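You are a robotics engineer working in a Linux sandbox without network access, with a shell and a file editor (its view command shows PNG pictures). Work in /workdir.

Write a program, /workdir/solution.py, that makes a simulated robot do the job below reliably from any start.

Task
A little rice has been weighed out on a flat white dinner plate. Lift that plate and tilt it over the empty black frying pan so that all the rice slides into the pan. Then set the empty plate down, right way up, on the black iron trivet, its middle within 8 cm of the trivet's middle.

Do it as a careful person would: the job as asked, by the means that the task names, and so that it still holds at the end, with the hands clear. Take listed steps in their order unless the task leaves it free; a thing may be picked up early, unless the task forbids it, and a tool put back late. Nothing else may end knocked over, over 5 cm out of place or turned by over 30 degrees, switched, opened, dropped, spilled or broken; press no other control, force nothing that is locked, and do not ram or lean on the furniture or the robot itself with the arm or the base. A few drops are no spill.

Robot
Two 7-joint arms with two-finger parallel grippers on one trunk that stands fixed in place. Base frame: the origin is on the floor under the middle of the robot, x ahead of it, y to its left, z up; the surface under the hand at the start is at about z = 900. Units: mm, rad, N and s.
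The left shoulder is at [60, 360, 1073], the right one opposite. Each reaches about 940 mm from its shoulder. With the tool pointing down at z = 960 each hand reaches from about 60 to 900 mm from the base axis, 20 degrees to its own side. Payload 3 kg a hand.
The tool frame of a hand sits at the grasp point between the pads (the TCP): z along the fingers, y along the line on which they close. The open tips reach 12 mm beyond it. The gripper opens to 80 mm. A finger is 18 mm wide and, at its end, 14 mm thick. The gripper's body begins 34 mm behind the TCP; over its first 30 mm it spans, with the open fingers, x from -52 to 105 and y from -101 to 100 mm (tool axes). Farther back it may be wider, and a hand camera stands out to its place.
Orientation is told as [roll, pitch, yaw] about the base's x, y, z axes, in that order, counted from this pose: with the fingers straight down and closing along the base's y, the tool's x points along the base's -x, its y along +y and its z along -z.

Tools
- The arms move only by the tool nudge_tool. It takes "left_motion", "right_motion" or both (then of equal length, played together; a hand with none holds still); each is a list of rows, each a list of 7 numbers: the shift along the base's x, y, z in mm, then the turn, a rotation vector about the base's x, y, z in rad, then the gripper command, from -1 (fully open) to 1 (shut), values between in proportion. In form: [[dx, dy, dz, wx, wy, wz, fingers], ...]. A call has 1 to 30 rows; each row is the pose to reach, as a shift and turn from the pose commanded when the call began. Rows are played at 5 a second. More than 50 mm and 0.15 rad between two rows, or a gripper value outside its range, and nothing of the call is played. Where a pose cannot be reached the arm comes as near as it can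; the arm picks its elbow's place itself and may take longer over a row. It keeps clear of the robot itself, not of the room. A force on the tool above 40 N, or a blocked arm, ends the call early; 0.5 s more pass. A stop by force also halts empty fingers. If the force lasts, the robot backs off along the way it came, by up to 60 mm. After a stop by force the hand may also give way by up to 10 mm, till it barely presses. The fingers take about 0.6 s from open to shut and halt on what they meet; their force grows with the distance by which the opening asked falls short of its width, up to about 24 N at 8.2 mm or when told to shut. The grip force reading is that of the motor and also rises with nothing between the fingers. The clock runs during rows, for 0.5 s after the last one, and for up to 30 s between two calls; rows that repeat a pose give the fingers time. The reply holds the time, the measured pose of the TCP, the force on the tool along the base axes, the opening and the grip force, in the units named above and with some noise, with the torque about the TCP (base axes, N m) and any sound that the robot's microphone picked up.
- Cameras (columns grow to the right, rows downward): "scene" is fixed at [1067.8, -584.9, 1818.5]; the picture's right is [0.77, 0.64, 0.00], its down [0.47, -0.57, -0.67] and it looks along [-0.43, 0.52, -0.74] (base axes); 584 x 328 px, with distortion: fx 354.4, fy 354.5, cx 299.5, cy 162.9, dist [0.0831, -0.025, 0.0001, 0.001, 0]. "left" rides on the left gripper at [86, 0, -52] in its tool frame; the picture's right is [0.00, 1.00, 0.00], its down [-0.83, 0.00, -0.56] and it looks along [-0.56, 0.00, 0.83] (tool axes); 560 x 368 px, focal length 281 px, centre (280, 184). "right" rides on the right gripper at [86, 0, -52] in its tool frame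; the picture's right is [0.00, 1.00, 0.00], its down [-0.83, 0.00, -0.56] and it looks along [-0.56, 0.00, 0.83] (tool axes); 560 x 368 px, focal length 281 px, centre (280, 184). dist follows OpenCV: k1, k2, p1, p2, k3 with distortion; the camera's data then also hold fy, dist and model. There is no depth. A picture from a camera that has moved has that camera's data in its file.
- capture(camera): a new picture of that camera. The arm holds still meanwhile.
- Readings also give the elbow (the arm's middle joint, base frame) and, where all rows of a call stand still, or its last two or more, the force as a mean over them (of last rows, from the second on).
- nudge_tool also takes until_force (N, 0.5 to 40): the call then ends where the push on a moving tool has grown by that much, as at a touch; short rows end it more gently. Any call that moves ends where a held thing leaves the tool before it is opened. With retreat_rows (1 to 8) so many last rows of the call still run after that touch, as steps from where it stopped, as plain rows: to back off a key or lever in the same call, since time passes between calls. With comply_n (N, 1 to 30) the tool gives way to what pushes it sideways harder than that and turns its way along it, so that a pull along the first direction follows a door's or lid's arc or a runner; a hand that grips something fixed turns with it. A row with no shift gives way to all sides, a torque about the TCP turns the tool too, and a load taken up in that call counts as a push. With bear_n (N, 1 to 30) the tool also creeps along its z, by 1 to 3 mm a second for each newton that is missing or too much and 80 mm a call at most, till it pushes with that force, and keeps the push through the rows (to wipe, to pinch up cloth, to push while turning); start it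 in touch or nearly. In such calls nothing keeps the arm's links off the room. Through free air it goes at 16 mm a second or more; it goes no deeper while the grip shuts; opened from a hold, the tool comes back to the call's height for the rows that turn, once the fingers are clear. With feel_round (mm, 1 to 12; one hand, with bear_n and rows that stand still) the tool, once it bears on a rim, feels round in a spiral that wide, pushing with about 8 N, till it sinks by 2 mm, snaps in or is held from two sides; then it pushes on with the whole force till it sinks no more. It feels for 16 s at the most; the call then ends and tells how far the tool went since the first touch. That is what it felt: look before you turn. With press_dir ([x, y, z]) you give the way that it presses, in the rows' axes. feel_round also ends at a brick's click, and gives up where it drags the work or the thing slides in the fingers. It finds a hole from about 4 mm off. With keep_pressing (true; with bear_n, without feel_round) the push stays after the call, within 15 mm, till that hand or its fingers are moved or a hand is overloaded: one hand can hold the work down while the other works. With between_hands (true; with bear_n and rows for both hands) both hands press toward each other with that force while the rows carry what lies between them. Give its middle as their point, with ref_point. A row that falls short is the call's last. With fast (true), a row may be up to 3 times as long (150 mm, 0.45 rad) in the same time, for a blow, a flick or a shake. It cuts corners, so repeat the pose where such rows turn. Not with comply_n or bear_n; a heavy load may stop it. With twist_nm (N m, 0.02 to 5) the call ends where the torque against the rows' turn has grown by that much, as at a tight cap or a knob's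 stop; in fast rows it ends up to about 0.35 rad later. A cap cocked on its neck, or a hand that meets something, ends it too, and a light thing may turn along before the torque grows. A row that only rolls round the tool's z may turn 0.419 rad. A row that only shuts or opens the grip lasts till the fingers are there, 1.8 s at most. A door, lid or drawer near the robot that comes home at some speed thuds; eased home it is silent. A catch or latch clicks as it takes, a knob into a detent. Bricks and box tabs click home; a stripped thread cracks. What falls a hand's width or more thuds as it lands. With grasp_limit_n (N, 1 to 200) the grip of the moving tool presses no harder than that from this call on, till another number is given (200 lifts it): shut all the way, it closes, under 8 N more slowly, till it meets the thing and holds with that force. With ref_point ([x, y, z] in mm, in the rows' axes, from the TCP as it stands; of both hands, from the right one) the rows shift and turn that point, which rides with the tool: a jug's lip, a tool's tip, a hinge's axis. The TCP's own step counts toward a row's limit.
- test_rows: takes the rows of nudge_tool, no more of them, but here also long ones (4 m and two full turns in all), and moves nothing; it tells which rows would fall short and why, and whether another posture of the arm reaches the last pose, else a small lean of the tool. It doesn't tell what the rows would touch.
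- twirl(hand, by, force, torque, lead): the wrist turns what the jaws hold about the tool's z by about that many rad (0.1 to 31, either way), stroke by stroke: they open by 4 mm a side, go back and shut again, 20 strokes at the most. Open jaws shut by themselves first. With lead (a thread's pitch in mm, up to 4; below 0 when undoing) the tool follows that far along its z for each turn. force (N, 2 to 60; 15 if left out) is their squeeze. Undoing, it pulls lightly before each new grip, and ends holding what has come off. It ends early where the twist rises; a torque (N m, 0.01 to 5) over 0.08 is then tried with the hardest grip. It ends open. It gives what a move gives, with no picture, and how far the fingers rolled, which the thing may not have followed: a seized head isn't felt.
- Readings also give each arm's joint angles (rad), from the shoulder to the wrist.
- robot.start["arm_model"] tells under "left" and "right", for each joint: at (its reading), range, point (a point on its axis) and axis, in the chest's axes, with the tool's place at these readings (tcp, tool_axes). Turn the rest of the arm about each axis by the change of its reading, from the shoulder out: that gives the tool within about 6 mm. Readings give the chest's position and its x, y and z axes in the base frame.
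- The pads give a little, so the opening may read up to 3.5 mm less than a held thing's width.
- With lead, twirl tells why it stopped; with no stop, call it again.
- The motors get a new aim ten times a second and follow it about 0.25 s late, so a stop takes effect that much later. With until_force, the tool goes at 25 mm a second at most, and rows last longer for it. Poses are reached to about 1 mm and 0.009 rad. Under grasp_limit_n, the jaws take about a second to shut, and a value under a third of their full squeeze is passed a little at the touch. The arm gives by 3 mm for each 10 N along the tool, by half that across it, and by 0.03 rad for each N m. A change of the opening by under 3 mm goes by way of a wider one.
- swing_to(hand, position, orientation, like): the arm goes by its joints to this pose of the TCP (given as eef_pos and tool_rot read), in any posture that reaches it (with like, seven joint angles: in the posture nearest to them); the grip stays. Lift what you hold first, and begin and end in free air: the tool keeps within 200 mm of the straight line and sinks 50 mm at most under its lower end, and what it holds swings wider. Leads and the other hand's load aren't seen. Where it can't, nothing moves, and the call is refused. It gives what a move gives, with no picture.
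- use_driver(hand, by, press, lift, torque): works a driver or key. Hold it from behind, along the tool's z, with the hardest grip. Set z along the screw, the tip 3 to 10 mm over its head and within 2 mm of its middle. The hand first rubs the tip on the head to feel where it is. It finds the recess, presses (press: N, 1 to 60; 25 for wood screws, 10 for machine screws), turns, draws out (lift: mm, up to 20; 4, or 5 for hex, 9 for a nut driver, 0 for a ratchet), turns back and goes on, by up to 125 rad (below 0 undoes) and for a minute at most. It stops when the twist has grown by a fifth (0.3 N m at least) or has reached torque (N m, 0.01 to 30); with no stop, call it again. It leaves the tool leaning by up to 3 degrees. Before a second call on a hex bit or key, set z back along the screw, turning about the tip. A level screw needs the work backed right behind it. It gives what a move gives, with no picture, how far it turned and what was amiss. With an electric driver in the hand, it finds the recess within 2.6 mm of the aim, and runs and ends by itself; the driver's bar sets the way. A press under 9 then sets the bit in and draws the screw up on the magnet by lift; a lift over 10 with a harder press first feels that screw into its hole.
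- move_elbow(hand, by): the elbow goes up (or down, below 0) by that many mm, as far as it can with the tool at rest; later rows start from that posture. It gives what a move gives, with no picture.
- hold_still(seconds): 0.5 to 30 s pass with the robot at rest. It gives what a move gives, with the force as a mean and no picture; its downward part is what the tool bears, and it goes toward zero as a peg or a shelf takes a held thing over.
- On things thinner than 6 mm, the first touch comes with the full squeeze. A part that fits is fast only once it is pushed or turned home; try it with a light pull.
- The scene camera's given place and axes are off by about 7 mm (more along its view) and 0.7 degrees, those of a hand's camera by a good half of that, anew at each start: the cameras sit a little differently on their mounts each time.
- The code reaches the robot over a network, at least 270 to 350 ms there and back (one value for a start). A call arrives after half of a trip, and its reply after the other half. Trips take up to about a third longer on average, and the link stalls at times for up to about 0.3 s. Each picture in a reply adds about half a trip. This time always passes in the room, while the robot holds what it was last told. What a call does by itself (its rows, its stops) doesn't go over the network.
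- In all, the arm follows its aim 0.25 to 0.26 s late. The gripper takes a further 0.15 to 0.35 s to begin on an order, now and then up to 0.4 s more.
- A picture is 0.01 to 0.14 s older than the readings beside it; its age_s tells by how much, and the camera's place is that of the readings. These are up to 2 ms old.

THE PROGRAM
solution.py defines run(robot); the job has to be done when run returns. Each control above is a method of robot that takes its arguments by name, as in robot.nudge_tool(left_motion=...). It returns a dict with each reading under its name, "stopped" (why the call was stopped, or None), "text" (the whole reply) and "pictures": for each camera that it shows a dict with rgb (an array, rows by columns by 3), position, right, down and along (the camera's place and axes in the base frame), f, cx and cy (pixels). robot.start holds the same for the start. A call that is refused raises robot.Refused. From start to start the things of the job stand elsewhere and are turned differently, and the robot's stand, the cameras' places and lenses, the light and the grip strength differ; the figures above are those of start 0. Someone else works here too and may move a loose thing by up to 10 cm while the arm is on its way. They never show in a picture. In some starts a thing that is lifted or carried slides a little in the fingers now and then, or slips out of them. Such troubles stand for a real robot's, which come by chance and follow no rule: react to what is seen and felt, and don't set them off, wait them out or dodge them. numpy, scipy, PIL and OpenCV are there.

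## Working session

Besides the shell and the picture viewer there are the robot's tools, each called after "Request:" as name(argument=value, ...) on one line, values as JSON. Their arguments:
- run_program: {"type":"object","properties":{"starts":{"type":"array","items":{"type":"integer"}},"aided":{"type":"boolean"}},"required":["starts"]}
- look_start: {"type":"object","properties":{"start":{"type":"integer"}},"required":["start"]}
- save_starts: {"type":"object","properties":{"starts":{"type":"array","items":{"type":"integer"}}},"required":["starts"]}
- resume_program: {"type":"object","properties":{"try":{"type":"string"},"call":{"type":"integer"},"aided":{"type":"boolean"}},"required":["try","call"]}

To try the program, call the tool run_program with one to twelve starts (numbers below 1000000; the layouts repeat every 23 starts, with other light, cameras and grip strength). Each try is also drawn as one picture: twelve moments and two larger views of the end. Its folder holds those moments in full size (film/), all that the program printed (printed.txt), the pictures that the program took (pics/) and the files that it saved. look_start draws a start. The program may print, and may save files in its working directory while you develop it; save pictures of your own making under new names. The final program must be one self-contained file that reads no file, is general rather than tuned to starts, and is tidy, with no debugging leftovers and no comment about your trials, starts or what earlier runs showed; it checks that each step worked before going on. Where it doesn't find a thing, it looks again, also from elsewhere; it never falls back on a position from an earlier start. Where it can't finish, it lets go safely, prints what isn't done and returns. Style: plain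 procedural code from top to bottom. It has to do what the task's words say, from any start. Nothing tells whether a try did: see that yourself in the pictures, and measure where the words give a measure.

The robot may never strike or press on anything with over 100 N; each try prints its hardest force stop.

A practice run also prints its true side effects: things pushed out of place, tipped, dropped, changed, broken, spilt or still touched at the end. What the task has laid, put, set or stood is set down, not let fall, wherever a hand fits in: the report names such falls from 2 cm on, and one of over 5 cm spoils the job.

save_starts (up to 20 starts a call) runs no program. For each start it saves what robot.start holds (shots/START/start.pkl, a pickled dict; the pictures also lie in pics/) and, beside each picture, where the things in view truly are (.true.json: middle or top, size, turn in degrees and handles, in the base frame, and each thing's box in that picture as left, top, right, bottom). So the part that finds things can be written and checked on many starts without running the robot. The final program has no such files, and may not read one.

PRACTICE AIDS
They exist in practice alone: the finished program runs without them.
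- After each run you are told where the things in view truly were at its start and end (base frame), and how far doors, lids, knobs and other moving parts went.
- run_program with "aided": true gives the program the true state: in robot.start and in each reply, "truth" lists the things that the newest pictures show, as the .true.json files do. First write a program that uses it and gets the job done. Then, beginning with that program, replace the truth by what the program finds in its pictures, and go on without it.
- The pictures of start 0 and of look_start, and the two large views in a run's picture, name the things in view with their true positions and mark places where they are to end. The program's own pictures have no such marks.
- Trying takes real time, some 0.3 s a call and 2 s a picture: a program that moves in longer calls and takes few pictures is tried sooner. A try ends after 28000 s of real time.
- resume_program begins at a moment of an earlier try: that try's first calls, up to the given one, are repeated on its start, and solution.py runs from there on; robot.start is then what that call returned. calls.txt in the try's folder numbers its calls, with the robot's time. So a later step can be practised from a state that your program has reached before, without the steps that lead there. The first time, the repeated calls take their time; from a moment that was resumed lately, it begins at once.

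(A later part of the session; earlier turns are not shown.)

Request:
run_program(starts=[1,2,3,4], aided=true)

```text
start 1: the program ran to its end; ended at 96 s after 41 calls; force stops 0; side effects: dinner plate is still touched; picture: runs/008_start1/film.png
truly, at the start (base frame, mm): dinner plate middle [699.0, 79.0, 930.0], turned -135.0 degrees; frying pan middle [565.0, -257.0, 943.0], turned -40.0 degrees; trivet top [907.0, 312.0, 918.0], turned 118.0 degrees; kitchen scale middle [686.0, 92.0, 909.0], turned -135.0 degrees
truly, at the end (base frame, mm): dinner plate middle [694.0, 114.0, 930.0], turned -135.0 degrees; frying pan middle [565.0, -257.0, 943.0], turned -40.0 degrees; trivet top [907.0, 312.0, 918.0], turned 118.0 degrees; kitchen scale tare button middle [586.0, 114.0, 919.0], slid to -0.0 (shut 0.0, open 2.0); kitchen scale middle [686.0, 92.0, 909.0], turned -135.0 degrees; trivet middle [907.0, 312.0, 909.0], turned 118.0 degrees; chilli middle [820.0, -141.0, 939.0], turned 25.0 degrees; left crockery cupboard door middle [663.0, 184.0, 511.0], turned to 0.0 degrees (shut 0.0, open 108.0)
truly, parts that move: kitchen scale tare button slides from 0 (shut) to 2 (open) mm: -0 at the start, -0 to -0 on the way, -0 at the end; left crockery cupboard door turns from 0 (shut) to 108 (open) degrees: 0 at the start, 0 to 0 on the way, 0 at the end
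f 23.3 q[ 0.14  0.03  0.1   2.65  2.58  1.31 -1.33] | tilt 5 dist 108.3 droop 23.8 side 1
go t62.7 p[ 611.  196. 1023.] pit -8.0 Fz -5.9 T [-0.66  0.02  0.02] w 10.5 f 23.0 q[ 0.06  0.13  0.02  2.51  2.42  1.33 -1.25] | tilt 5 dist 108.9 droop 23.9 side 0
go t66.2 p[605. 204. 938.] pit 3.0 Fz -4.6 T [-0.35 -0.02  0.01] w 4.8 f 23.2 q[ 0.07  0.27  0.01  2.48  2.38  1.22 -1.3 ] | tilt 0 dist 110.1 droop 8.8 side -0
go t67.9 p[606. 203. 934.] pit 3.0 Fz -0.1 T [-0.01  0.01  0.02] w 21.9 f 0.0 q[ 0.07  0.28  0.01  2.48  2.38  1.23 -1.31] | tilt 0 dist 109.0 droop 6.8 side -0
=== pitch -6
off 21.920310216782976 -44.54772721475249 [686.0, 92.0, 909.0]
[-99.79 931.51] 13.418190749044836
go t70.3 p[605. 204. 932.] pit -6.0 Fz 0.6 T [-0.    0.    0.04] w 21.9 f 0.1 q[ 0.07  0.36 -0.03  2.48  2.4   1.46 -1.36] | tilt 0 dist 109.9 droop 15.2 side -0
go t72.2 p[612. 197. 931.] pit -6.0 Fz 1.2 T [-0.01 -0.   -0.01] w 21.9 f 0.1 q[ 0.08  0.38 -0.02  2.46  2.42  1.45 -1.36] | tilt 0 dist 100.1 droop 14.7 side -0
shut t74.8 p[613. 197. 932.] pit -5.0 Fz 0.5 T [-0.59  0.03 -0.01] w 9.1 f 22.8 q[ 0.09  0.37 -0.02  2.46  2.42  1.42 -1.35] | tilt 7 dist 102.9 droop 8.8 side -1
go t77.2 p[613. 197. 972.] pit -8.9 Fz -5.6 T [-0.65 -0.03  0.  ] w 10.6 f 22.5 q[ 0.07  0.29 -0.01  2.48  2.43  1.45 -1.33] | tilt 0 dist 105.6 droop 19.5 side -1
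go t79.3 p[ 613.  196. 1021.] pit -7.0 Fz 0.5 T [-0.64 -0.01 -0.03] w 19.7 f 23.3 q[ 0.09  0.13 -0.    2.5   2.42  1.31 -1.24] | tilt 26 dist 117.2 droop 44.0 side -2
go t81.7 p[ 556.  140. 1021.] pit -7.0 Fz 0.5 T [-0.64  0.01  0.01] w 19.2 f 22.6 q[ 0.16  0.03  0.08  2.65  2.58  1.29 -1.33] | tilt 26 dist 116.7 droop 43.7 side -1
go t84.9 p[ 612.  196. 1021.] pit -7.0 Fz 0.2 T [-0.66 -0.    0.  ] w 19.1 f 23.1 q[ 0.08  0.13  0.    2.51  2.42  1.31 -1.24] | tilt 26 dist 116.7 droop 43.6 side -2
go t87.3 p[ 555.  140. 1021.] pit -7.0 Fz 0.1 T [-0.63 -0.02 -0.03] w 19.3 f 23.0 q[ 0.16  0.03  0.09  2.65  2.58  1.29 -1.33] | tilt 26 dist 116.1 droop 43.9 side -2
go t89.8 p[ 613.  197. 1021.] pit -7.0 Fz -0.2 T [-0.63  0.    0.02] w 19.3 f 23.3 q[ 0.08  0.13  0.    2.51  2.42  1.31 -1.24] | tilt 26 dist 116.9 droop 43.7 side -1
go t93.4 p[607. 198. 939.] pit -5.6 Fz 2.4 T [-0.37 -0.02 -0.01] w 6.8 f 22.8 q[ 0.07  0.34 -0.01  2.48  2.42  1.43 -1.36] | tilt 0 dist 121.1 droop 17.5 side -2
go t95.9 p[608. 198. 932.] pit -5.9 Fz 3.2 T [-0.02  0.01 -0.01] w 21.8 f 1.7 q[ 0.07  0.37 -0.01  2.47  2.42  1.45 -1.37] | tilt 0 dist 120.2 droop 14.8 side -1

start 2: the program ran to its end; ended at 96 s after 41 calls; force stops 0; side effects: none; picture: runs/008_start2/film.png
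truly, at the start (base frame, mm): dinner plate middle [663.0, 115.0, 930.0], turned -135.0 degrees; frying pan middle [462.0, -305.0, 943.0], turned -63.0 degrees; trivet top [868.0, 313.0, 918.0], turned 45.0 degrees; kitchen scale middle [651.0, 127.0, 909.0], turned -135.0 degrees
truly, at the end (base frame, mm): dinner plate middle [647.0, 161.0, 930.0], turned -135.0 degrees; frying pan middle [462.0, -305.0, 943.0], turned -63.0 degrees; trivet top [868.0, 313.0, 918.0], turned 45.0 degrees; kitchen scale tare button middle [551.0, 149.0, 919.0], slid to -0.0 (shut 0.0, open 2.0); kitchen scale middle [651.0, 127.0, 909.0], turned -135.0 degrees; trivet middle [868.0, 313.0, 909.0], turned 45.0 degrees; chilli middle [785.0, -106.0, 939.0], turned 25.0 degrees; left crockery cupboard door middle [628.0, 219.0, 511.0], turned to 0.0 degrees (shut 0.0, open 108.0)
truly, parts that move: kitchen scale tare button slides from 0 (shut) to 2 (open) mm: -0 at the start, -0 to -0 on the way, -0 at the end; left crockery cupboard door turns from 0 (shut) to 108 (open) degrees: 0 at the start, 0 to 0 on the way, 0 at the end
[-0.65 -0.03 -0.04] w 9.8 f 25.2 q[ 0.06 -0.07  0.1   2.79  2.51  1.37 -1.32] | tilt 8 dist 101.9 droop 9.9 side 0
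go t63.8 p[ 575.  233. 1023.] pit -8.1 Fz -6.4 T [-0.66 -0.   -0.01] w 9.8 f 25.3 q[-0.03  0.05  0.01  2.63  2.33  1.4  -1.24] | tilt 8 dist 102.4 droop 10.4 side 1
go t67.3 p[573. 234. 939.] pit 2.8 Fz -6.9 T [-0.57 -0.05 -0.05] w 9.3 f 24.7 q[-0.01  0.2   0.    2.59  2.31  1.28 -1.31] | tilt 1 dist 101.8 droop 8.9 side 0
go t69.7 p[574. 234. 934.] pit 3.0 Fz 0.6 T [-0.01  0.03  0.04] w 22.0 f 0.1 q[-0.01  0.22  0.    2.58  2.31  1.28 -1.32] | tilt 0 dist 101.7 droop 7.1 side 0
=== pitch -6
off 21.21320343559643 -45.25483399593904 [651.0, 127.0, 909.0]
[-99.79 931.51] 13.418190749044836
go t71.4 p[568. 240. 932.] pit -6.2 Fz -0.1 T [0.02 0.   0.02] w 22.0 f 0.0 q[-0.05  0.3  -0.01  2.6   2.31  1.52 -1.4 ] | tilt 0 dist 109.9 droop 15.4 side 0
go t73.3 p[576. 232. 932.] pit -6.1 Fz -0.5 T [-0.02 -0.   -0.02] w 22.0 f 0.1 q[-0.04  0.32  0.    2.57  2.33  1.51 -1.39] | tilt 0 dist 99.4 droop 15.1 side 0
shut t76.5 p[575. 233. 931.] pit -4.9 Fz 0.4 T [-0.62  0.    0.01] w 8.9 f 24.7 q[-0.04  0.3   0.    2.58  2.33  1.48 -1.38] | tilt 7 dist 102.4 droop 7.9 side 1
go t79.0 p[576. 233. 972.] pit -8.9 Fz -6.0 T [-0.62 -0.02 -0.04] w 9.4 f 25.0 q[-0.04  0.22  0.01  2.6   2.33  1.51 -1.34] | tilt 9 dist 102.6 droop 10.2 side 2
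go t81.0 p[ 575.  233. 1022.] pit -8.2 Fz -5.9 T [-0.64  0.02 -0.  ] w 9.4 f 25.7 q[-0.04  0.05  0.02  2.63  2.33  1.4  -1.25] | tilt 8 dist 102.4 droop 10.2 side 1
go t83.5 p[ 519.  177. 1021.] pit -8.0 Fz -5.9 T [-0.62 -0.01  0.01] w 9.5 f 24.9 q[ 0.05 -0.07  0.1   2.79  2.5   1.38 -1.32] | tilt 8 dist 102.4 droop 10.4 side 1
go t86.0 p[ 576.  233. 1021.] pit -7.9 Fz -5.4 T [-0.64 -0.01  0.01] w 9.5 f 25.1 q[-0.04  0.06  0.02  2.63  2.34  1.39 -1.24] | tilt 7 dist 102.6 droop 10.9 side 1
go t88.5 p[ 519.  178. 1022.] pit -7.9 Fz -5.8 T [-0.64  0.02 -0.  ] w 9.8 f 25.0 q[ 0.05 -0.07  0.11  2.79  2.51  1.37 -1.31] | tilt 7 dist 102.9 droop 10.8 side 1
go t91.0 p[ 575.  233. 1021.] pit -7.9 Fz -7.4 T [-0.63  0.02 -0.01] w 9.8 f 24.4 q[-0.04  0.05  0.02  2.63  2.33  1.39 -1.24] | tilt 7 dist 103.0 droop 10.9 side 1
go t94.4 p[574. 235. 937.] pit -6.0 Fz -6.8 T [-0.62  0.02 -0.02] w 9.8 f 25.0 q[-0.04  0.3   0.    2.58  2.32  1.5  -1.38] | tilt 5 dist 102.6 droop 11.0 side 1
go t96.3 p[574. 236. 932.] pit -6.1 Fz -0.1 T [0.   0.03 0.04] w 21.9 f 0.1 q[-0.04  0.31  0.    2.58  2.32  1.51 -1.39] | tilt 0 dist 104.4 droop 15.1 side 1

start 3: the program ran to its end; ended at 97 s after 41 calls; force stops 0; side effects: none; picture: runs/008_start3/film.png
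truly, at the start (base frame, mm): dinner plate middle [663.0, 115.0, 930.0], turned -135.0 degrees; frying pan middle [426.0, -225.0, 943.0], turned -136.0 degrees; trivet top [900.0, 390.0, 918.0], turned 127.0 degrees; chilli middle [785.0, -106.0, 939.0], turned 25.0 degrees; kitchen scale tare button middle [551.0, 149.0, 919.0], slid to -0.0 (shut 0.0, open 2.0); kitchen scale middle [651.0, 127.0, 909.0], turned -135.0 degrees
truly, at the end (base frame, mm): dinner plate middle [645.0, 163.0, 930.0], turned -136.0 degrees; frying pan middle [426.0, -225.0, 943.0], turned -136.0 degrees; trivet top [900.0, 390.0, 918.0], turned 127.0 degrees; kitchen scale tare button middle [551.0, 149.0, 919.0], slid to -0.0 (shut 0.0, open 2.0); kitchen scale middle [651.0, 127.0, 909.0], turned -135.0 degrees; trivet middle [900.0, 390.0, 909.0], turned 127.0 degrees; chilli middle [785.0, -106.0, 939.0], turned 25.0 degrees; left crockery cupboard door middle [628.0, 219.0, 511.0], turned to 0.0 degrees (shut 0.0, open 108.0)
truly, parts that move: kitchen scale tare button slides from 0 (shut) to 2 (open) mm: -0 at the start, -0 to -0 on the way, -0 at the end; left crockery cupboard door turns from 0 (shut) to 108 (open) degrees: 0 at the start, 0 to 0 on the way, 0 at the end
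.02] w 9.9 f 24.0 q[ 0.06 -0.08  0.1   2.79  2.5   1.37 -1.31] | tilt 1 dist 107.1 droop 20.7 side 1
go t65.6 p[ 573.  235. 1024.] pit -7.9 Fz -5.8 T [-0.66  0.   -0.02] w 10.2 f 24.2 q[-0.03  0.04  0.01  2.64  2.33  1.39 -1.24] | tilt 2 dist 107.5 droop 20.7 side 1
go t69.9 p[572. 238. 938.] pit 3.0 Fz -4.4 T [-0.38 -0.    0.07] w 5.2 f 23.9 q[-0.02  0.2   0.    2.59  2.3   1.28 -1.32] | tilt 0 dist 108.5 droop 8.6 side 1
go t71.6 p[572. 238. 932.] pit 3.0 Fz -1.0 T [0.02 0.01 0.01] w 22.1 f 0.0 q[-0.02  0.22  0.    2.59  2.3   1.29 -1.32] | tilt 0 dist 108.2 droop 6.2 side 1
=== pitch -6
off 21.920310216782976 -43.1335136523794 [651.0, 127.0, 909.0]
[-99.79 931.51] 13.418190749044836
go t73.3 p[571. 238. 932.] pit -6.0 Fz 0.4 T [-0.   -0.04 -0.01] w 22.1 f 0.0 q[-0.05  0.31 -0.    2.59  2.31  1.51 -1.39] | tilt 0 dist 108.9 droop 15.1 side 1
go t75.2 p[578. 232. 932.] pit -5.9 Fz -0.3 T [ 0.    0.04 -0.02] w 22.1 f 0.0 q[-0.04  0.32  0.01  2.57  2.33  1.5  -1.39] | tilt 0 dist 100.4 droop 14.9 side 1
shut t77.3 p[577. 233. 931.] pit -4.9 Fz 0.3 T [-0.57 -0.02  0.01] w 7.5 f 24.2 q[-0.04  0.31  0.01  2.57  2.33  1.48 -1.38] | tilt 9 dist 103.3 droop 7.4 side 0
go t79.8 p[578. 231. 971.] pit -8.7 Fz -6.0 T [-0.64  0.    0.02] w 9.9 f 24.4 q[-0.05  0.22  0.02  2.6   2.33  1.5  -1.34] | tilt 1 dist 106.4 droop 18.5 side -0
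go t81.8 p[ 577.  231. 1021.] pit -8.2 Fz -7.0 T [-0.62 -0.   -0.03] w 10.3 f 23.7 q[-0.04  0.06  0.03  2.63  2.34  1.4  -1.25] | tilt 0 dist 106.2 droop 18.6 side 1
go t84.3 p[ 523.  175. 1020.] pit -8.0 Fz -6.8 T [-0.66 -0.   -0.  ] w 10.3 f 23.9 q[ 0.04 -0.05  0.11  2.77  2.51  1.37 -1.32] | tilt 0 dist 106.3 droop 18.9 side -0
go t86.8 p[ 577.  231. 1022.] pit -8.0 Fz -6.6 T [-0.66 -0.02  0.  ] w 10.1 f 24.0 q[-0.04  0.06  0.03  2.62  2.33  1.39 -1.24] | tilt 0 dist 106.2 droop 19.2 side 0
go t89.3 p[ 521.  176. 1020.] pit -8.0 Fz -6.0 T [-0.64 -0.03  0.02] w 10.1 f 24.3 q[ 0.04 -0.06  0.11  2.78  2.5   1.37 -1.32] | tilt 0 dist 106.0 droop 18.9 side -0
go t91.8 p[ 578.  231. 1022.] pit -8.0 Fz -7.0 T [-0.66 -0.    0.01] w 10.1 f 23.5 q[-0.04  0.06  0.03  2.62  2.34  1.39 -1.24] | tilt 0 dist 106.4 droop 18.9 side 1
go t95.3 p[570. 238. 937.] pit -6.3 Fz -5.0 T [-0.5  -0.01  0.08] w 9.6 f 24.4 q[-0.06  0.29  0.    2.59  2.3   1.51 -1.38] | tilt 0 dist 106.1 droop 17.7 side 0
go t96.9 p[569. 238. 933.] pit -5.8 Fz -0.5 T [-0.    0.    0.01] w 21.3 f 0.1 q[-0.06  0.3   0.    2.59  2.3   1.51 -1.39] | tilt 0 dist 107.2 droop 15.5 side -1

start 4: the program ran to its end; ended at 95 s after 41 calls; force stops 0; side effects: none; picture: runs/008_start4/film.png
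truly, at the start (base frame, mm): dinner plate middle [663.0, 115.0, 930.0], turned -135.0 degrees; frying pan middle [432.0, -195.0, 943.0], turned 134.0 degrees; trivet top [905.0, 331.0, 918.0], turned -14.0 degrees; kitchen scale middle [651.0, 127.0, 909.0], turned -135.0 degrees
truly, at the end (base frame, mm): dinner plate middle [649.0, 157.0, 930.0], turned -135.0 degrees; frying pan middle [432.0, -195.0, 943.0], turned 134.0 degrees; trivet top [905.0, 331.0, 918.0], turned -14.0 degrees; kitchen scale tare button middle [551.0, 149.0, 919.0], slid to -0.0 (shut 0.0, open 2.0); kitchen scale middle [651.0, 127.0, 909.0], turned -135.0 degrees; trivet middle [905.0, 331.0, 909.0], turned -14.0 degrees; chilli middle [785.0, -106.0, 939.0], turned 25.0 degrees; left crockery cupboard door middle [628.0, 219.0, 511.0], turned to 0.0 degrees (shut 0.0, open 108.0)
truly, parts that move: kitchen scale tare button slides from 0 (shut) to 2 (open) mm: -0 at the start, -0 to -0 on the way, -0 at the end; left crockery cupboard door turns from 0 (shut) to 108 (open) degrees: 0 at the start, 0 to 0 on the way, 0 at the end
w 7.1 f 32.8 q[ 0.08 -0.07  0.08  2.78  2.51  1.36 -1.32] | tilt 16 dist 102.0 droop 2.5 side 0
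go t62.5 p[ 576.  232. 1023.] pit -7.9 Fz -6.2 T [-0.59 -0.   -0.01] w 7.1 f 33.2 q[-0.01  0.05 -0.01  2.63  2.33  1.38 -1.24] | tilt 16 dist 102.3 droop 2.5 side 0
go t65.9 p[576. 232. 940.] pit 2.9 Fz -5.3 T [-0.62 -0.01 -0.01] w 7.1 f 32.8 q[ 0.01  0.2  -0.01  2.58  2.31  1.27 -1.31] | tilt 5 dist 102.0 droop 2.9 side 0
go t67.6 p[575. 233. 935.] pit 2.9 Fz -0.3 T [-0.01  0.   -0.01] w 21.9 f 0.0 q[ 0.01  0.22 -0.01  2.58  2.31  1.28 -1.32] | tilt 0 dist 103.2 droop 7.8 side 1
=== pitch -6
off 21.21320343559643 -42.426406871192846 [651.0, 127.0, 909.0]
[-99.79 931.51] 13.418190749044836
go t69.2 p[570. 237. 934.] pit -5.9 Fz 0.0 T [-0.02  0.03  0.  ] w 21.9 f 0.0 q[-0.03  0.3  -0.02  2.59  2.32  1.51 -1.38] | tilt 0 dist 109.8 droop 15.9 side -0
go t71.8 p[577. 230. 932.] pit -5.9 Fz -0.4 T [-0.02 -0.01  0.01] w 21.9 f 0.1 q[-0.02  0.32 -0.01  2.57  2.33  1.5  -1.38] | tilt 0 dist 99.7 droop 15.1 side -0
shut t74.7 p[577. 231. 932.] pit -4.8 Fz 0.2 T [-0.66  0.03 -0.02] w 6.0 f 32.9 q[-0.02  0.3  -0.01  2.57  2.33  1.47 -1.37] | tilt 13 dist 103.5 droop 3.1 side -0
go t77.2 p[577. 231. 973.] pit -9.0 Fz -6.8 T [-0.6   0.01  0.  ] w 5.9 f 32.7 q[-0.03  0.22 -0.    2.6   2.33  1.5  -1.34] | tilt 17 dist 103.7 droop 3.1 side -1
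go t79.3 p[ 578.  230. 1022.] pit -7.9 Fz -6.0 T [-0.65 -0.01  0.03] w 5.9 f 32.9 q[-0.02  0.06  0.01  2.63  2.34  1.39 -1.24] | tilt 16 dist 104.5 droop 2.8 side -1
go t81.7 p[ 520.  174. 1022.] pit -7.9 Fz -5.1 T [-0.67 -0.   -0.02] w 5.9 f 33.1 q[ 0.07 -0.07  0.1   2.78  2.52  1.37 -1.32] | tilt 16 dist 103.5 droop 3.0 side -0
go t84.2 p[ 578.  230. 1022.] pit -7.9 Fz -6.3 T [-0.62 -0.02  0.  ] w 5.9 f 33.1 q[-0.02  0.06  0.01  2.63  2.34  1.39 -1.24] | tilt 16 dist 104.0 droop 3.2 side -1
go t86.7 p[ 521.  174. 1022.] pit -8.0 Fz -5.8 T [-0.63  0.02  0.02] w 5.9 f 33.3 q[ 0.07 -0.06  0.1   2.78  2.51  1.37 -1.32] | tilt 16 dist 103.8 droop 3.0 side -1
go t89.2 p[ 578.  231. 1021.] pit -7.9 Fz -6.1 T [-0.64  0.02 -0.03] w 5.9 f 32.5 q[-0.02  0.06  0.01  2.63  2.34  1.39 -1.24] | tilt 16 dist 104.2 droop 3.3 side -1
go t92.6 p[574. 232. 937.] pit -6.2 Fz -6.2 T [-0.69  0.03 -0.01] w 5.9 f 33.6 q[-0.03  0.3  -0.01  2.58  2.33  1.5  -1.38] | tilt 14 dist 103.6 droop 2.8 side -1
go t95.0 p[573. 232. 930.] pit -6.1 Fz -0.3 T [-0.01 -0.   -0.01] w 21.8 f 0.1 q[-0.03  0.32 -0.01  2.58  2.33  1.51 -1.39] | tilt 0 dist 107.0 droop 14.4 side -1
```

```bash
cd /workdir; for d in $(ls -d runs/* | tail -4); do echo $d; cat $d/printed.txt | sed 's/q\[[^]]*\]//; s/p\[[^]]*\]//' | tail -n +4; done
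```

```text
runs/008_start1
go t11.3  pit 12.1 Fz -0.8 T [-0.03  0.05 -0.02] w 2.9 f 23.0  | tilt 1 dist 116.6 droop 1.6 side 0
go t14.4  pit 12.1 Fz 0.0 T [-0.02  0.08 -0.03] w 2.9 f 22.7  | tilt 1 dist 116.4 droop 1.4 side 0
go t15.9  pit 12.1 Fz 0.0 T [-0.   -0.02  0.01] w 19.6 f 0.0  | tilt 0 dist 116.1 droop 1.5 side 1
=== pitch 12
off 20.50609665440988 -45.96194077712559 [686.0, 92.0, 909.0]
[-101.83  934.03] 5.86002252175634
go t17.7  pit 12.1 Fz -0.1 T [ 0.02 -0.    0.02] w 14.6 f 0.1  | tilt 0 dist 111.6 droop 0.2 side -0
go t19.5  pit 12.1 Fz 0.1 T [ 0.01 -0.02  0.  ] w 14.6 f 0.1  | tilt 0 dist 101.9 droop -1.9 side 0
shut t21.5  pit 12.3 Fz 4.1 T [-0.17 -0.   -0.04] w 6.6 f 23.3  | tilt 0 dist 102.2 droop -1.2 side 1
go t24.1  pit -0.0 Fz -6.3 T [-0.64 -0.01 -0.  ] w 10.1 f 23.4  | tilt 9 dist 107.1 droop 19.8 side 1
go t26.1  pit -8.0 Fz -5.7 T [-0.66  0.03 -0.01] w 10.8 f 23.3  | tilt 2 dist 106.8 droop 21.0 side 0
go t28.6  pit -8.0 Fz -6.0 T [-0.64  0.    0.  ] w 10.8 f 22.5  | tilt 2 dist 106.5 droop 20.9 side 1
go t31.0  pit -8.0 Fz -6.4 T [-0.64  0.03 -0.05] w 11.3 f 23.2  | tilt 7 dist 110.3 droop 26.1 side 1
go t33.6  pit -8.0 Fz -6.7 T [-0.64  0.02 -0.02] w 11.3 f 23.0  | tilt 7 dist 109.7 droop 25.9 side 0
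go t36.0  pit -8.0 Fz -6.0 T [-0.66 -0.02  0.  ] w 11.3 f 23.1  | tilt 7 dist 110.2 droop 26.2 side 1
go t39.9  pit 10.9 Fz -1.8 T [-0.03 -0.05 -0.02] w 2.9 f 23.1  | tilt 0 dist 110.9 droop 1.7 side 1
go t41.6  pit 12.0 Fz 0.3 T [0.01 0.02 0.02] w 21.9 f 0.1  | tilt 0 dist 110.2 droop -2.0 side 0
=== pitch 3
off 21.21320343559643 -43.840620433565945 [686.0, 92.0, 909.0]
[-101.38  933.21] 8.716735376784273
go t43.3  pit 2.9 Fz 0.4 T [ 0.02  0.02 -0.01] w 18.0 f 0.1  | tilt 0 dist 111.3 droop 8.0 side 1
go t45.1  pit 2.9 Fz 0.1 T [ 0.02 -0.06 -0.01] w 18.0 f 0.0  | tilt 0 dist 101.4 droop 6.7 side -0
shut t47.0  pit 3.7 Fz 1.0 T [-0.46 -0.01 -0.02] w 7.3 f 23.2  | tilt 4 dist 101.6 droop 3.2 side -1
go t50.0  pit -4.5 Fz -5.2 T [-0.66 -0.02 -0.01] w 10.1 f 23.2  | tilt 7 dist 108.6 droop 22.3 side 0
go t52.0  pit -8.2 Fz -5.8 T [-0.69 -0.   -0.01] w 10.4 f 23.3  | tilt 4 dist 108.8 droop 23.6 side 0
go t54.6  pit -8.2 Fz -5.5 T [-0.66  0.02 -0.01] w 10.4 f 22.6  | tilt 4 dist 108.8 droop 23.9 side 0
go t57.8  pit -8.0 Fz -5.9 T [-0.69  0.    0.  ] w 10.4 f 22.7  | tilt 5 dist 108.3 droop 23.6 side 0
go t60.2  pit -7.9 Fz -6.3 T [-0.62 -0.01 -0.02] w 10.4 f 23.3  | tilt 5 dist 108.3 droop 23.8 side 1
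go t62.7  pit -8.0 Fz -5.9 T [-0.66  0.02  0.02] w 10.5 f 23.0  | tilt 5 dist 108.9 droop 23.9 side 0
go t66.2  pit 3.0 Fz -4.6 T [-0.35 -0.02  0.01] w 4.8 f 23.2  | tilt 0 dist 110.1 droop 8.8 side -0
go t67.9  pit 3.0 Fz -0.1 T [-0.01  0.01  0.02] w 21.9 f 0.0  | tilt 0 dist 109.0 droop 6.8 side -0
=== pitch -6
off 21.920310216782976 -44.54772721475249 [686.0, 92.0, 909.0]
[-99.79 931.51] 13.418190749044836
go t70.3  pit -6.0 Fz 0.6 T [-0.    0.    0.04] w 21.9 f 0.1  | tilt 0 dist 109.9 droop 15.2 side -0
go t72.2  pit -6.0 Fz 1.2 T [-0.01 -0.   -0.01] w 21.9 f 0.1  | tilt 0 dist 100.1 droop 14.7 side -0
shut t74.8  pit -5.0 Fz 0.5 T [-0.59  0.03 -0.01] w 9.1 f 22.8  | tilt 7 dist 102.9 droop 8.8 side -1
go t77.2  pit -8.9 Fz -5.6 T [-0.65 -0.03  0.  ] w 10.6 f 22.5  | tilt 0 dist 105.6 droop 19.5 side -1
go t79.3  pit -7.0 Fz 0.5 T [-0.64 -0.01 -0.03] w 19.7 f 23.3  | tilt 26 dist 117.2 droop 44.0 side -2
go t81.7  pit -7.0 Fz 0.5 T [-0.64  0.01  0.01] w 19.2 f 22.6  | tilt 26 dist 116.7 droop 43.7 side -1
go t84.9  pit -7.0 Fz 0.2 T [-0.66 -0.    0.  ] w 19.1 f 23.1  | tilt 26 dist 116.7 droop 43.6 side -2
go t87.3  pit -7.0 Fz 0.1 T [-0.63 -0.02 -0.03] w 19.3 f 23.0  | tilt 26 dist 116.1 droop 43.9 side -2
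go t89.8  pit -7.0 Fz -0.2 T [-0.63  0.    0.02] w 19.3 f 23.3  | tilt 26 dist 116.9 droop 43.7 side -1
go t93.4  pit -5.6 Fz 2.4 T [-0.37 -0.02 -0.01] w 6.8 f 22.8  | tilt 0 dist 121.1 droop 17.5 side -2
go t95.9  pit -5.9 Fz 3.2 T [-0.02  0.01 -0.01] w 21.8 f 1.7  | tilt 0 dist 120.2 droop 14.8 side -1
runs/008_start2
go t11.4  pit 12.1 Fz 0.6 T [-0.1  -0.01 -0.03] w 2.3 f 25.2  | tilt 1 dist 117.7 droop 1.6 side 0
go t14.6  pit 12.2 Fz -0.1 T [-0.02  0.12  0.02] w 2.3 f 25.3  | tilt 1 dist 117.7 droop 1.2 side -0
go t16.2  pit 12.2 Fz 0.7 T [-0.    0.01  0.02] w 20.6 f 0.0  | tilt 0 dist 117.6 droop 1.1 side 0
=== pitch 12
off 21.21320343559643 -45.25483399593904 [651.0, 127.0, 909.0]
[-101.83  934.03] 5.86002252175634
go t18.0  pit 12.2 Fz 0.6 T [-0.03  0.01  0.02] w 14.3 f 0.1  | tilt 0 dist 111.9 droop -0.0 side 0
go t19.9  pit 12.2 Fz -0.7 T [-0.04 -0.02  0.  ] w 14.3 f 0.1  | tilt 0 dist 101.9 droop -2.0 side 1
shut t21.8  pit 12.4 Fz 4.3 T [-0.18 -0.02 -0.05] w 6.3 f 24.8  | tilt 0 dist 101.7 droop -1.1 side 1
go t24.4  pit 0.1 Fz -5.6 T [-0.62 -0.    0.01] w 9.4 f 24.9  | tilt 0 dist 103.2 droop 10.6 side 1
go t26.5  pit -8.1 Fz -6.0 T [-0.69  0.01 -0.02] w 9.4 f 24.7  | tilt 8 dist 102.8 droop 10.8 side 0
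go t28.9  pit -8.1 Fz -5.9 T [-0.63 -0.02 -0.02] w 9.4 f 25.3  | tilt 7 dist 102.7 droop 11.3 side 1
go t31.5  pit -8.1 Fz -6.2 T [-0.6   0.01 -0.02] w 9.5 f 25.1  | tilt 7 dist 103.3 droop 11.6 side 1
go t33.9  pit -8.1 Fz -7.1 T [-0.64  0.01 -0.01] w 9.5 f 25.2  | tilt 7 dist 103.1 droop 11.6 side 1
go t36.6  pit -8.1 Fz -6.2 T [-0.64 -0.05  0.02] w 9.5 f 25.1  | tilt 7 dist 103.5 droop 11.8 side 1
go t40.6  pit 11.3 Fz -3.6 T [-0.16 -0.12  0.04] w 5.3 f 24.8  | tilt 1 dist 103.7 droop 0.9 side 2
go t42.3  pit 11.8 Fz 0.4 T [ 0.04 -0.01  0.03] w 22.3 f 0.1  | tilt 0 dist 104.3 droop -1.3 side 0
=== pitch 3
off 21.21320343559643 -43.840620433565945 [651.0, 127.0, 909.0]
[-101.38  933.21] 8.716735376784273
go t44.0  pit 3.0 Fz -0.4 T [-0.02 -0.03 -0.04] w 17.2 f 0.0  | tilt 0 dist 112.1 droop 7.5 side -0
go t45.9  pit 3.0 Fz -1.1 T [ 0.01  0.03 -0.03] w 17.2 f 0.0  | tilt 0 dist 101.5 droop 6.7 side -0
shut t48.0  pit 3.9 Fz 0.5 T [-0.53  0.03  0.05] w 7.7 f 25.1  | tilt 4 dist 101.1 droop 2.9 side 0
go t51.0  pit -4.5 Fz -6.2 T [-0.65  0.01  0.01] w 9.8 f 25.1  | tilt 5 dist 101.8 droop 9.4 side 1
go t53.1  pit -8.2 Fz -6.5 T [-0.58 -0.    0.  ] w 9.5 f 24.9  | tilt 9 dist 102.2 droop 9.1 side 1
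go t56.3  pit -8.1 Fz -6.1 T [-0.69 -0.   -0.01] w 9.4 f 25.5  | tilt 9 dist 102.3 droop 9.9 side -0
go t58.8  pit -8.1 Fz -5.8 T [-0.64 -0.03 -0.01] w 9.8 f 24.9  | tilt 8 dist 102.7 droop 9.7 side 0
go t61.2  pit -8.2 Fz -6.3 T [-0.65 -0.03 -0.04] w 9.8 f 25.2  | tilt 8 dist 101.9 droop 9.9 side 0
go t63.8  pit -8.1 Fz -6.4 T [-0.66 -0.   -0.01] w 9.8 f 25.3  | tilt 8 dist 102.4 droop 10.4 side 1
go t67.3  pit 2.8 Fz -6.9 T [-0.57 -0.05 -0.05] w 9.3 f 24.7  | tilt 1 dist 101.8 droop 8.9 side 0
go t69.7  pit 3.0 Fz 0.6 T [-0.01  0.03  0.04] w 22.0 f 0.1  | tilt 0 dist 101.7 droop 7.1 side 0
=== pitch -6
off 21.21320343559643 -45.25483399593904 [651.0, 127.0, 909.0]
[-99.79 931.51] 13.418190749044836
go t71.4  pit -6.2 Fz -0.1 T [0.02 0.   0.02] w 22.0 f 0.0  | tilt 0 dist 109.9 droop 15.4 side 0
go t73.3  pit -6.1 Fz -0.5 T [-0.02 -0.   -0.02] w 22.0 f 0.1  | tilt 0 dist 99.4 droop 15.1 side 0
shut t76.5  pit -4.9 Fz 0.4 T [-0.62  0.    0.01] w 8.9 f 24.7  | tilt 7 dist 102.4 droop 7.9 side 1
go t79.0  pit -8.9 Fz -6.0 T [-0.62 -0.02 -0.04] w 9.4 f 25.0  | tilt 9 dist 102.6 droop 10.2 side 2
go t81.0  pit -8.2 Fz -5.9 T [-0.64  0.02 -0.  ] w 9.4 f 25.7  | tilt 8 dist 102.4 droop 10.2 side 1
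go t83.5  pit -8.0 Fz -5.9 T [-0.62 -0.01  0.01] w 9.5 f 24.9  | tilt 8 dist 102.4 droop 10.4 side 1
go t86.0  pit -7.9 Fz -5.4 T [-0.64 -0.01  0.01] w 9.5 f 25.1  | tilt 7 dist 102.6 droop 10.9 side 1
go t88.5  pit -7.9 Fz -5.8 T [-0.64  0.02 -0.  ] w 9.8 f 25.0  | tilt 7 dist 102.9 droop 10.8 side 1
go t91.0  pit -7.9 Fz -7.4 T [-0.63  0.02 -0.01] w 9.8 f 24.4  | tilt 7 dist 103.0 droop 10.9 side 1
go t94.4  pit -6.0 Fz -6.8 T [-0.62  0.02 -0.02] w 9.8 f 25.0  | tilt 5 dist 102.6 droop 11.0 side 1
go t96.3  pit -6.1 Fz -0.1 T [0.   0.03 0.04] w 21.9 f 0.1  | tilt 0 dist 104.4 droop 15.1 side 1
runs/008_start3
go t11.5  pit 12.1 Fz -0.4 T [-0.06  0.   -0.01] w 2.3 f 24.2  | tilt 1 dist 118.2 droop 1.5 side 1
go t14.6  pit 12.1 Fz -0.3 T [-0.04  0.07 -0.03] w 2.3 f 23.7  | tilt 1 dist 118.0 droop 1.7 side 1
go t16.1  pit 12.1 Fz 0.1 T [ 0.    0.   -0.01] w 20.4 f 0.1  | tilt 0 dist 117.2 droop 1.2 side 1
=== pitch 12
off 19.798989873223334 -45.25483399593904 [651.0, 127.0, 909.0]
[-101.83  934.03] 5.86002252175634
go t17.9  pit 12.1 Fz 0.6 T [-0.01  0.02 -0.01] w 15.0 f 0.0  | tilt 0 dist 112.2 droop 0.1 side 0
go t19.8  pit 12.1 Fz 0.4 T [ 0.01 -0.01  0.  ] w 15.0 f 0.0  | tilt 0 dist 103.2 droop -1.7 side -0
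shut t22.1  pit 12.0 Fz 5.5 T [-0.06  0.05  0.02] w 5.5 f 24.5  | tilt 0 dist 103.4 droop -0.3 side -0
go t24.6  pit 0.4 Fz -6.7 T [-0.63  0.01 -0.  ] w 9.0 f 23.5  | tilt 9 dist 108.1 droop 20.2 side -1
go t26.7  pit -8.0 Fz -5.7 T [-0.66  0.04 -0.03] w 9.5 f 23.7  | tilt 2 dist 108.3 droop 21.5 side 1
go t29.1  pit -8.0 Fz -6.0 T [-0.63  0.01  0.01] w 9.6 f 23.5  | tilt 3 dist 108.7 droop 22.1 side 1
go t32.4  pit -8.0 Fz -6.1 T [-0.74  0.    0.01] w 9.6 f 23.6  | tilt 3 dist 108.5 droop 21.7 side -0
go t34.9  pit -8.0 Fz -5.0 T [-0.7   0.03 -0.04] w 9.6 f 23.6  | tilt 3 dist 108.8 droop 21.8 side 0
go t37.3  pit -8.0 Fz -5.3 T [-0.68 -0.01  0.  ] w 9.8 f 24.3  | tilt 3 dist 108.5 droop 22.2 side 0
go t41.3  pit 11.2 Fz -3.5 T [ 0.06 -0.04 -0.03] w 3.2 f 24.2  | tilt 1 dist 110.0 droop 1.7 side 0
go t43.8  pit 11.9 Fz -0.4 T [-0.01 -0.    0.  ] w 22.2 f 0.0  | tilt 0 dist 110.0 droop -1.6 side -0
=== pitch 3
off 22.627416997969526 -45.25483399593904 [651.0, 127.0, 909.0]
[-101.38  933.21] 8.716735376784273
go t45.5  pit 2.9 Fz 0.1 T [ 0.03 -0.01 -0.03] w 18.1 f 0.1  | tilt 0 dist 111.9 droop 8.4 side 0
go t47.4  pit 2.9 Fz 0.5 T [-0.04  0.01 -0.03] w 18.1 f 0.0  | tilt 0 dist 101.7 droop 7.1 side 0
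shut t49.4  pit 3.8 Fz -0.2 T [-0.52 -0.03  0.02] w 7.1 f 24.4  | tilt 3 dist 102.3 droop 3.3 side 0
go t52.6  pit -4.4 Fz -6.0 T [-0.69  0.01  0.  ] w 9.6 f 24.2  | tilt 4 dist 106.7 droop 19.5 side 1
go t54.7  pit -7.9 Fz -6.7 T [-0.66  0.02 -0.01] w 9.8 f 24.3  | tilt 1 dist 106.5 droop 20.2 side 1
go t57.3  pit -7.9 Fz -5.7 T [-0.67  0.01  0.  ] w 9.9 f 23.8  | tilt 2 dist 107.0 droop 20.5 side 1
go t59.9  pit -7.8 Fz -6.6 T [-0.68 -0.01 -0.01] w 9.9 f 23.7  | tilt 2 dist 107.0 droop 20.7 side 0
go t63.1  pit -8.1 Fz -6.2 T [-0.66 -0.01  0.02] w 9.9 f 24.0  | tilt 1 dist 107.1 droop 20.7 side 1
go t65.6  pit -7.9 Fz -5.8 T [-0.66  0.   -0.02] w 10.2 f 24.2  | tilt 2 dist 107.5 droop 20.7 side 1
go t69.9  pit 3.0 Fz -4.4 T [-0.38 -0.    0.07] w 5.2 f 23.9  | tilt 0 dist 108.5 droop 8.6 side 1
go t71.6  pit 3.0 Fz -1.0 T [0.02 0.01 0.01] w 22.1 f 0.0  | tilt 0 dist 108.2 droop 6.2 side 1
=== pitch -6
off 21.920310216782976 -43.1335136523794 [651.0, 127.0, 909.0]
[-99.79 931.51] 13.418190749044836
go t73.3  pit -6.0 Fz 0.4 T [-0.   -0.04 -0.01] w 22.1 f 0.0  | tilt 0 dist 108.9 droop 15.1 side 1
go t75.2  pit -5.9 Fz -0.3 T [ 0.    0.04 -0.02] w 22.1 f 0.0  | tilt 0 dist 100.4 droop 14.9 side 1
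shut t77.3  pit -4.9 Fz 0.3 T [-0.57 -0.02  0.01] w 7.5 f 24.2  | tilt 9 dist 103.3 droop 7.4 side 0
go t79.8  pit -8.7 Fz -6.0 T [-0.64  0.    0.02] w 9.9 f 24.4  | tilt 1 dist 106.4 droop 18.5 side -0
go t81.8  pit -8.2 Fz -7.0 T [-0.62 -0.   -0.03] w 10.3 f 23.7  | tilt 0 dist 106.2 droop 18.6 side 1
go t84.3  pit -8.0 Fz -6.8 T [-0.66 -0.   -0.  ] w 10.3 f 23.9  | tilt 0 dist 106.3 droop 18.9 side -0
go t86.8  pit -8.0 Fz -6.6 T [-0.66 -0.02  0.  ] w 10.1 f 24.0  | tilt 0 dist 106.2 droop 19.2 side 0
go t89.3  pit -8.0 Fz -6.0 T [-0.64 -0.03  0.02] w 10.1 f 24.3  | tilt 0 dist 106.0 droop 18.9 side -0
go t91.8  pit -8.0 Fz -7.0 T [-0.66 -0.    0.01] w 10.1 f 23.5  | tilt 0 dist 106.4 droop 18.9 side 1
go t95.3  pit -6.3 Fz -5.0 T [-0.5  -0.01  0.08] w 9.6 f 24.4  | tilt 0 dist 106.1 droop 17.7 side 0
go t96.9  pit -5.8 Fz -0.5 T [-0.    0.    0.01] w 21.3 f 0.1  | tilt 0 dist 107.2 droop 15.5 side -1
runs/008_start4
go t10.8  pit 12.2 Fz 1.0 T [0.01 0.02 0.03] w 2.3 f 32.5  | tilt 1 dist 117.3 droop 1.5 side 1
go t13.8  pit 12.2 Fz -0.6 T [-0.04  0.1   0.05] w 2.2 f 33.9  | tilt 0 dist 116.9 droop 1.0 side 0
go t15.3  pit 12.2 Fz -0.1 T [-0.01  0.02  0.  ] w 20.6 f 0.0  | tilt 0 dist 117.7 droop 1.1 side 0
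=== pitch 12
off 19.798989873223334 -45.25483399593904 [651.0, 127.0, 909.0]
[-101.83  934.03] 5.86002252175634
go t17.0  pit 12.2 Fz 1.1 T [ 0.    0.01 -0.01] w 15.6 f 0.0  | tilt 0 dist 111.9 droop 0.1 side -1
go t18.9  pit 12.2 Fz 0.6 T [ 0.02 -0.01 -0.01] w 15.6 f 0.0  | tilt 0 dist 101.7 droop -1.9 side 0
shut t21.0  pit 12.4 Fz 4.3 T [-0.21 -0.01  0.02] w 6.5 f 33.0  | tilt 0 dist 101.9 droop -1.1 side -0
go t23.4  pit 0.4 Fz -6.7 T [-0.62  0.   -0.01] w 6.7 f 33.1  | tilt 8 dist 102.4 droop 2.6 side -0
go t25.5  pit -8.0 Fz -5.3 T [-0.59  0.01  0.06] w 6.7 f 33.3  | tilt 16 dist 102.2 droop 2.9 side -0
go t27.9  pit -7.9 Fz -5.8 T [-0.63 -0.02 -0.  ] w 6.7 f 33.0  | tilt 16 dist 101.4 droop 2.4 side -0
go t30.5  pit -7.9 Fz -5.6 T [-0.64  0.    0.01] w 6.7 f 33.0  | tilt 16 dist 102.1 droop 2.7 side -0
go t33.1  pit -7.9 Fz -5.1 T [-0.62 -0.02  0.02] w 6.7 f 32.9  | tilt 16 dist 101.6 droop 2.7 side 0
go t35.7  pit -7.9 Fz -6.1 T [-0.63  0.02  0.02] w 6.7 f 33.2  | tilt 16 dist 101.5 droop 2.5 side 0
go t39.6  pit 11.5 Fz -4.3 T [-0.25 -0.03  0.02] w 6.6 f 33.2  | tilt 1 dist 102.2 droop 0.7 side -0
go t41.2  pit 11.9 Fz 0.2 T [-0.    0.04 -0.02] w 21.6 f 0.1  | tilt 0 dist 102.2 droop -1.1 side -0
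=== pitch 3
off 21.920310216782976 -43.1335136523794 [651.0, 127.0, 909.0]
[-101.38  933.21] 8.716735376784273
go t42.8  pit 3.0 Fz -0.2 T [ 0.01  0.04 -0.03] w 17.4 f 0.0  | tilt 0 dist 111.5 droop 8.0 side -1
go t44.7  pit 3.0 Fz -0.1 T [-0.02  0.04 -0.02] w 17.4 f 0.0  | tilt 0 dist 101.3 droop 6.8 side -0
shut t46.8  pit 3.9 Fz -0.4 T [-0.51  0.04 -0.03] w 7.2 f 33.0  | tilt 4 dist 102.2 droop 2.4 side -0
go t49.8  pit -4.3 Fz -6.4 T [-0.64 -0.   -0.01] w 7.1 f 33.3  | tilt 12 dist 102.0 droop 2.5 side -0
go t51.9  pit -7.9 Fz -5.3 T [-0.59  0.    0.01] w 7.1 f 33.2  | tilt 16 dist 102.0 droop 2.7 side 0
go t54.3  pit -7.9 Fz -5.9 T [-0.59  0.04 -0.02] w 7.1 f 32.7  | tilt 16 dist 101.4 droop 2.5 side -0
go t56.9  pit -7.9 Fz -6.2 T [-0.61 -0.05  0.04] w 7.1 f 33.2  | tilt 16 dist 101.9 droop 2.8 side 0
go t59.3  pit -7.9 Fz -6.5 T [-0.61  0.    0.  ] w 7.1 f 32.8  | tilt 16 dist 102.0 droop 2.5 side 0
go t62.5  pit -7.9 Fz -6.2 T [-0.59 -0.   -0.01] w 7.1 f 33.2  | tilt 16 dist 102.3 droop 2.5 side 0
go t65.9  pit 2.9 Fz -5.3 T [-0.62 -0.01 -0.01] w 7.1 f 32.8  | tilt 5 dist 102.0 droop 2.9 side 0
go t67.6  pit 2.9 Fz -0.3 T [-0.01  0.   -0.01] w 21.9 f 0.0  | tilt 0 dist 103.2 droop 7.8 side 1
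=== pitch -6
off 21.21320343559643 -42.426406871192846 [651.0, 127.0, 909.0]
[-99.79 931.51] 13.418190749044836
go t69.2  pit -5.9 Fz 0.0 T [-0.02  0.03  0.  ] w 21.9 f 0.0  | tilt 0 dist 109.8 droop 15.9 side -0
go t71.8  pit -5.9 Fz -0.4 T [-0.02 -0.01  0.01] w 21.9 f 0.1  | tilt 0 dist 99.7 droop 15.1 side -0
shut t74.7  pit -4.8 Fz 0.2 T [-0.66  0.03 -0.02] w 6.0 f 32.9  | tilt 13 dist 103.5 droop 3.1 side -0
go t77.2  pit -9.0 Fz -6.8 T [-0.6   0.01  0.  ] w 5.9 f 32.7  | tilt 17 dist 103.7 droop 3.1 side -1
go t79.3  pit -7.9 Fz -6.0 T [-0.65 -0.01  0.03] w 5.9 f 32.9  | tilt 16 dist 104.5 droop 2.8 side -1
go t81.7  pit -7.9 Fz -5.1 T [-0.67 -0.   -0.02] w 5.9 f 33.1  | tilt 16 dist 103.5 droop 3.0 side -0
go t84.2  pit -7.9 Fz -6.3 T [-0.62 -0.02  0.  ] w 5.9 f 33.1  | tilt 16 dist 104.0 droop 3.2 side -1
go t86.7  pit -8.0 Fz -5.8 T [-0.63  0.02  0.02] w 5.9 f 33.3  | tilt 16 dist 103.8 droop 3.0 side -1
go t89.2  pit -7.9 Fz -6.1 T [-0.64  0.02 -0.03] w 5.9 f 32.5  | tilt 16 dist 104.2 droop 3.3 side -1
go t92.6  pit -6.2 Fz -6.2 T [-0.69  0.03 -0.01] w 5.9 f 33.6  | tilt 14 dist 103.6 droop 2.8 side -1
go t95.0  pit -6.1 Fz -0.3 T [-0.01 -0.   -0.01] w 21.8 f 0.1  | tilt 0 dist 107.0 droop 14.4 side -1
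```

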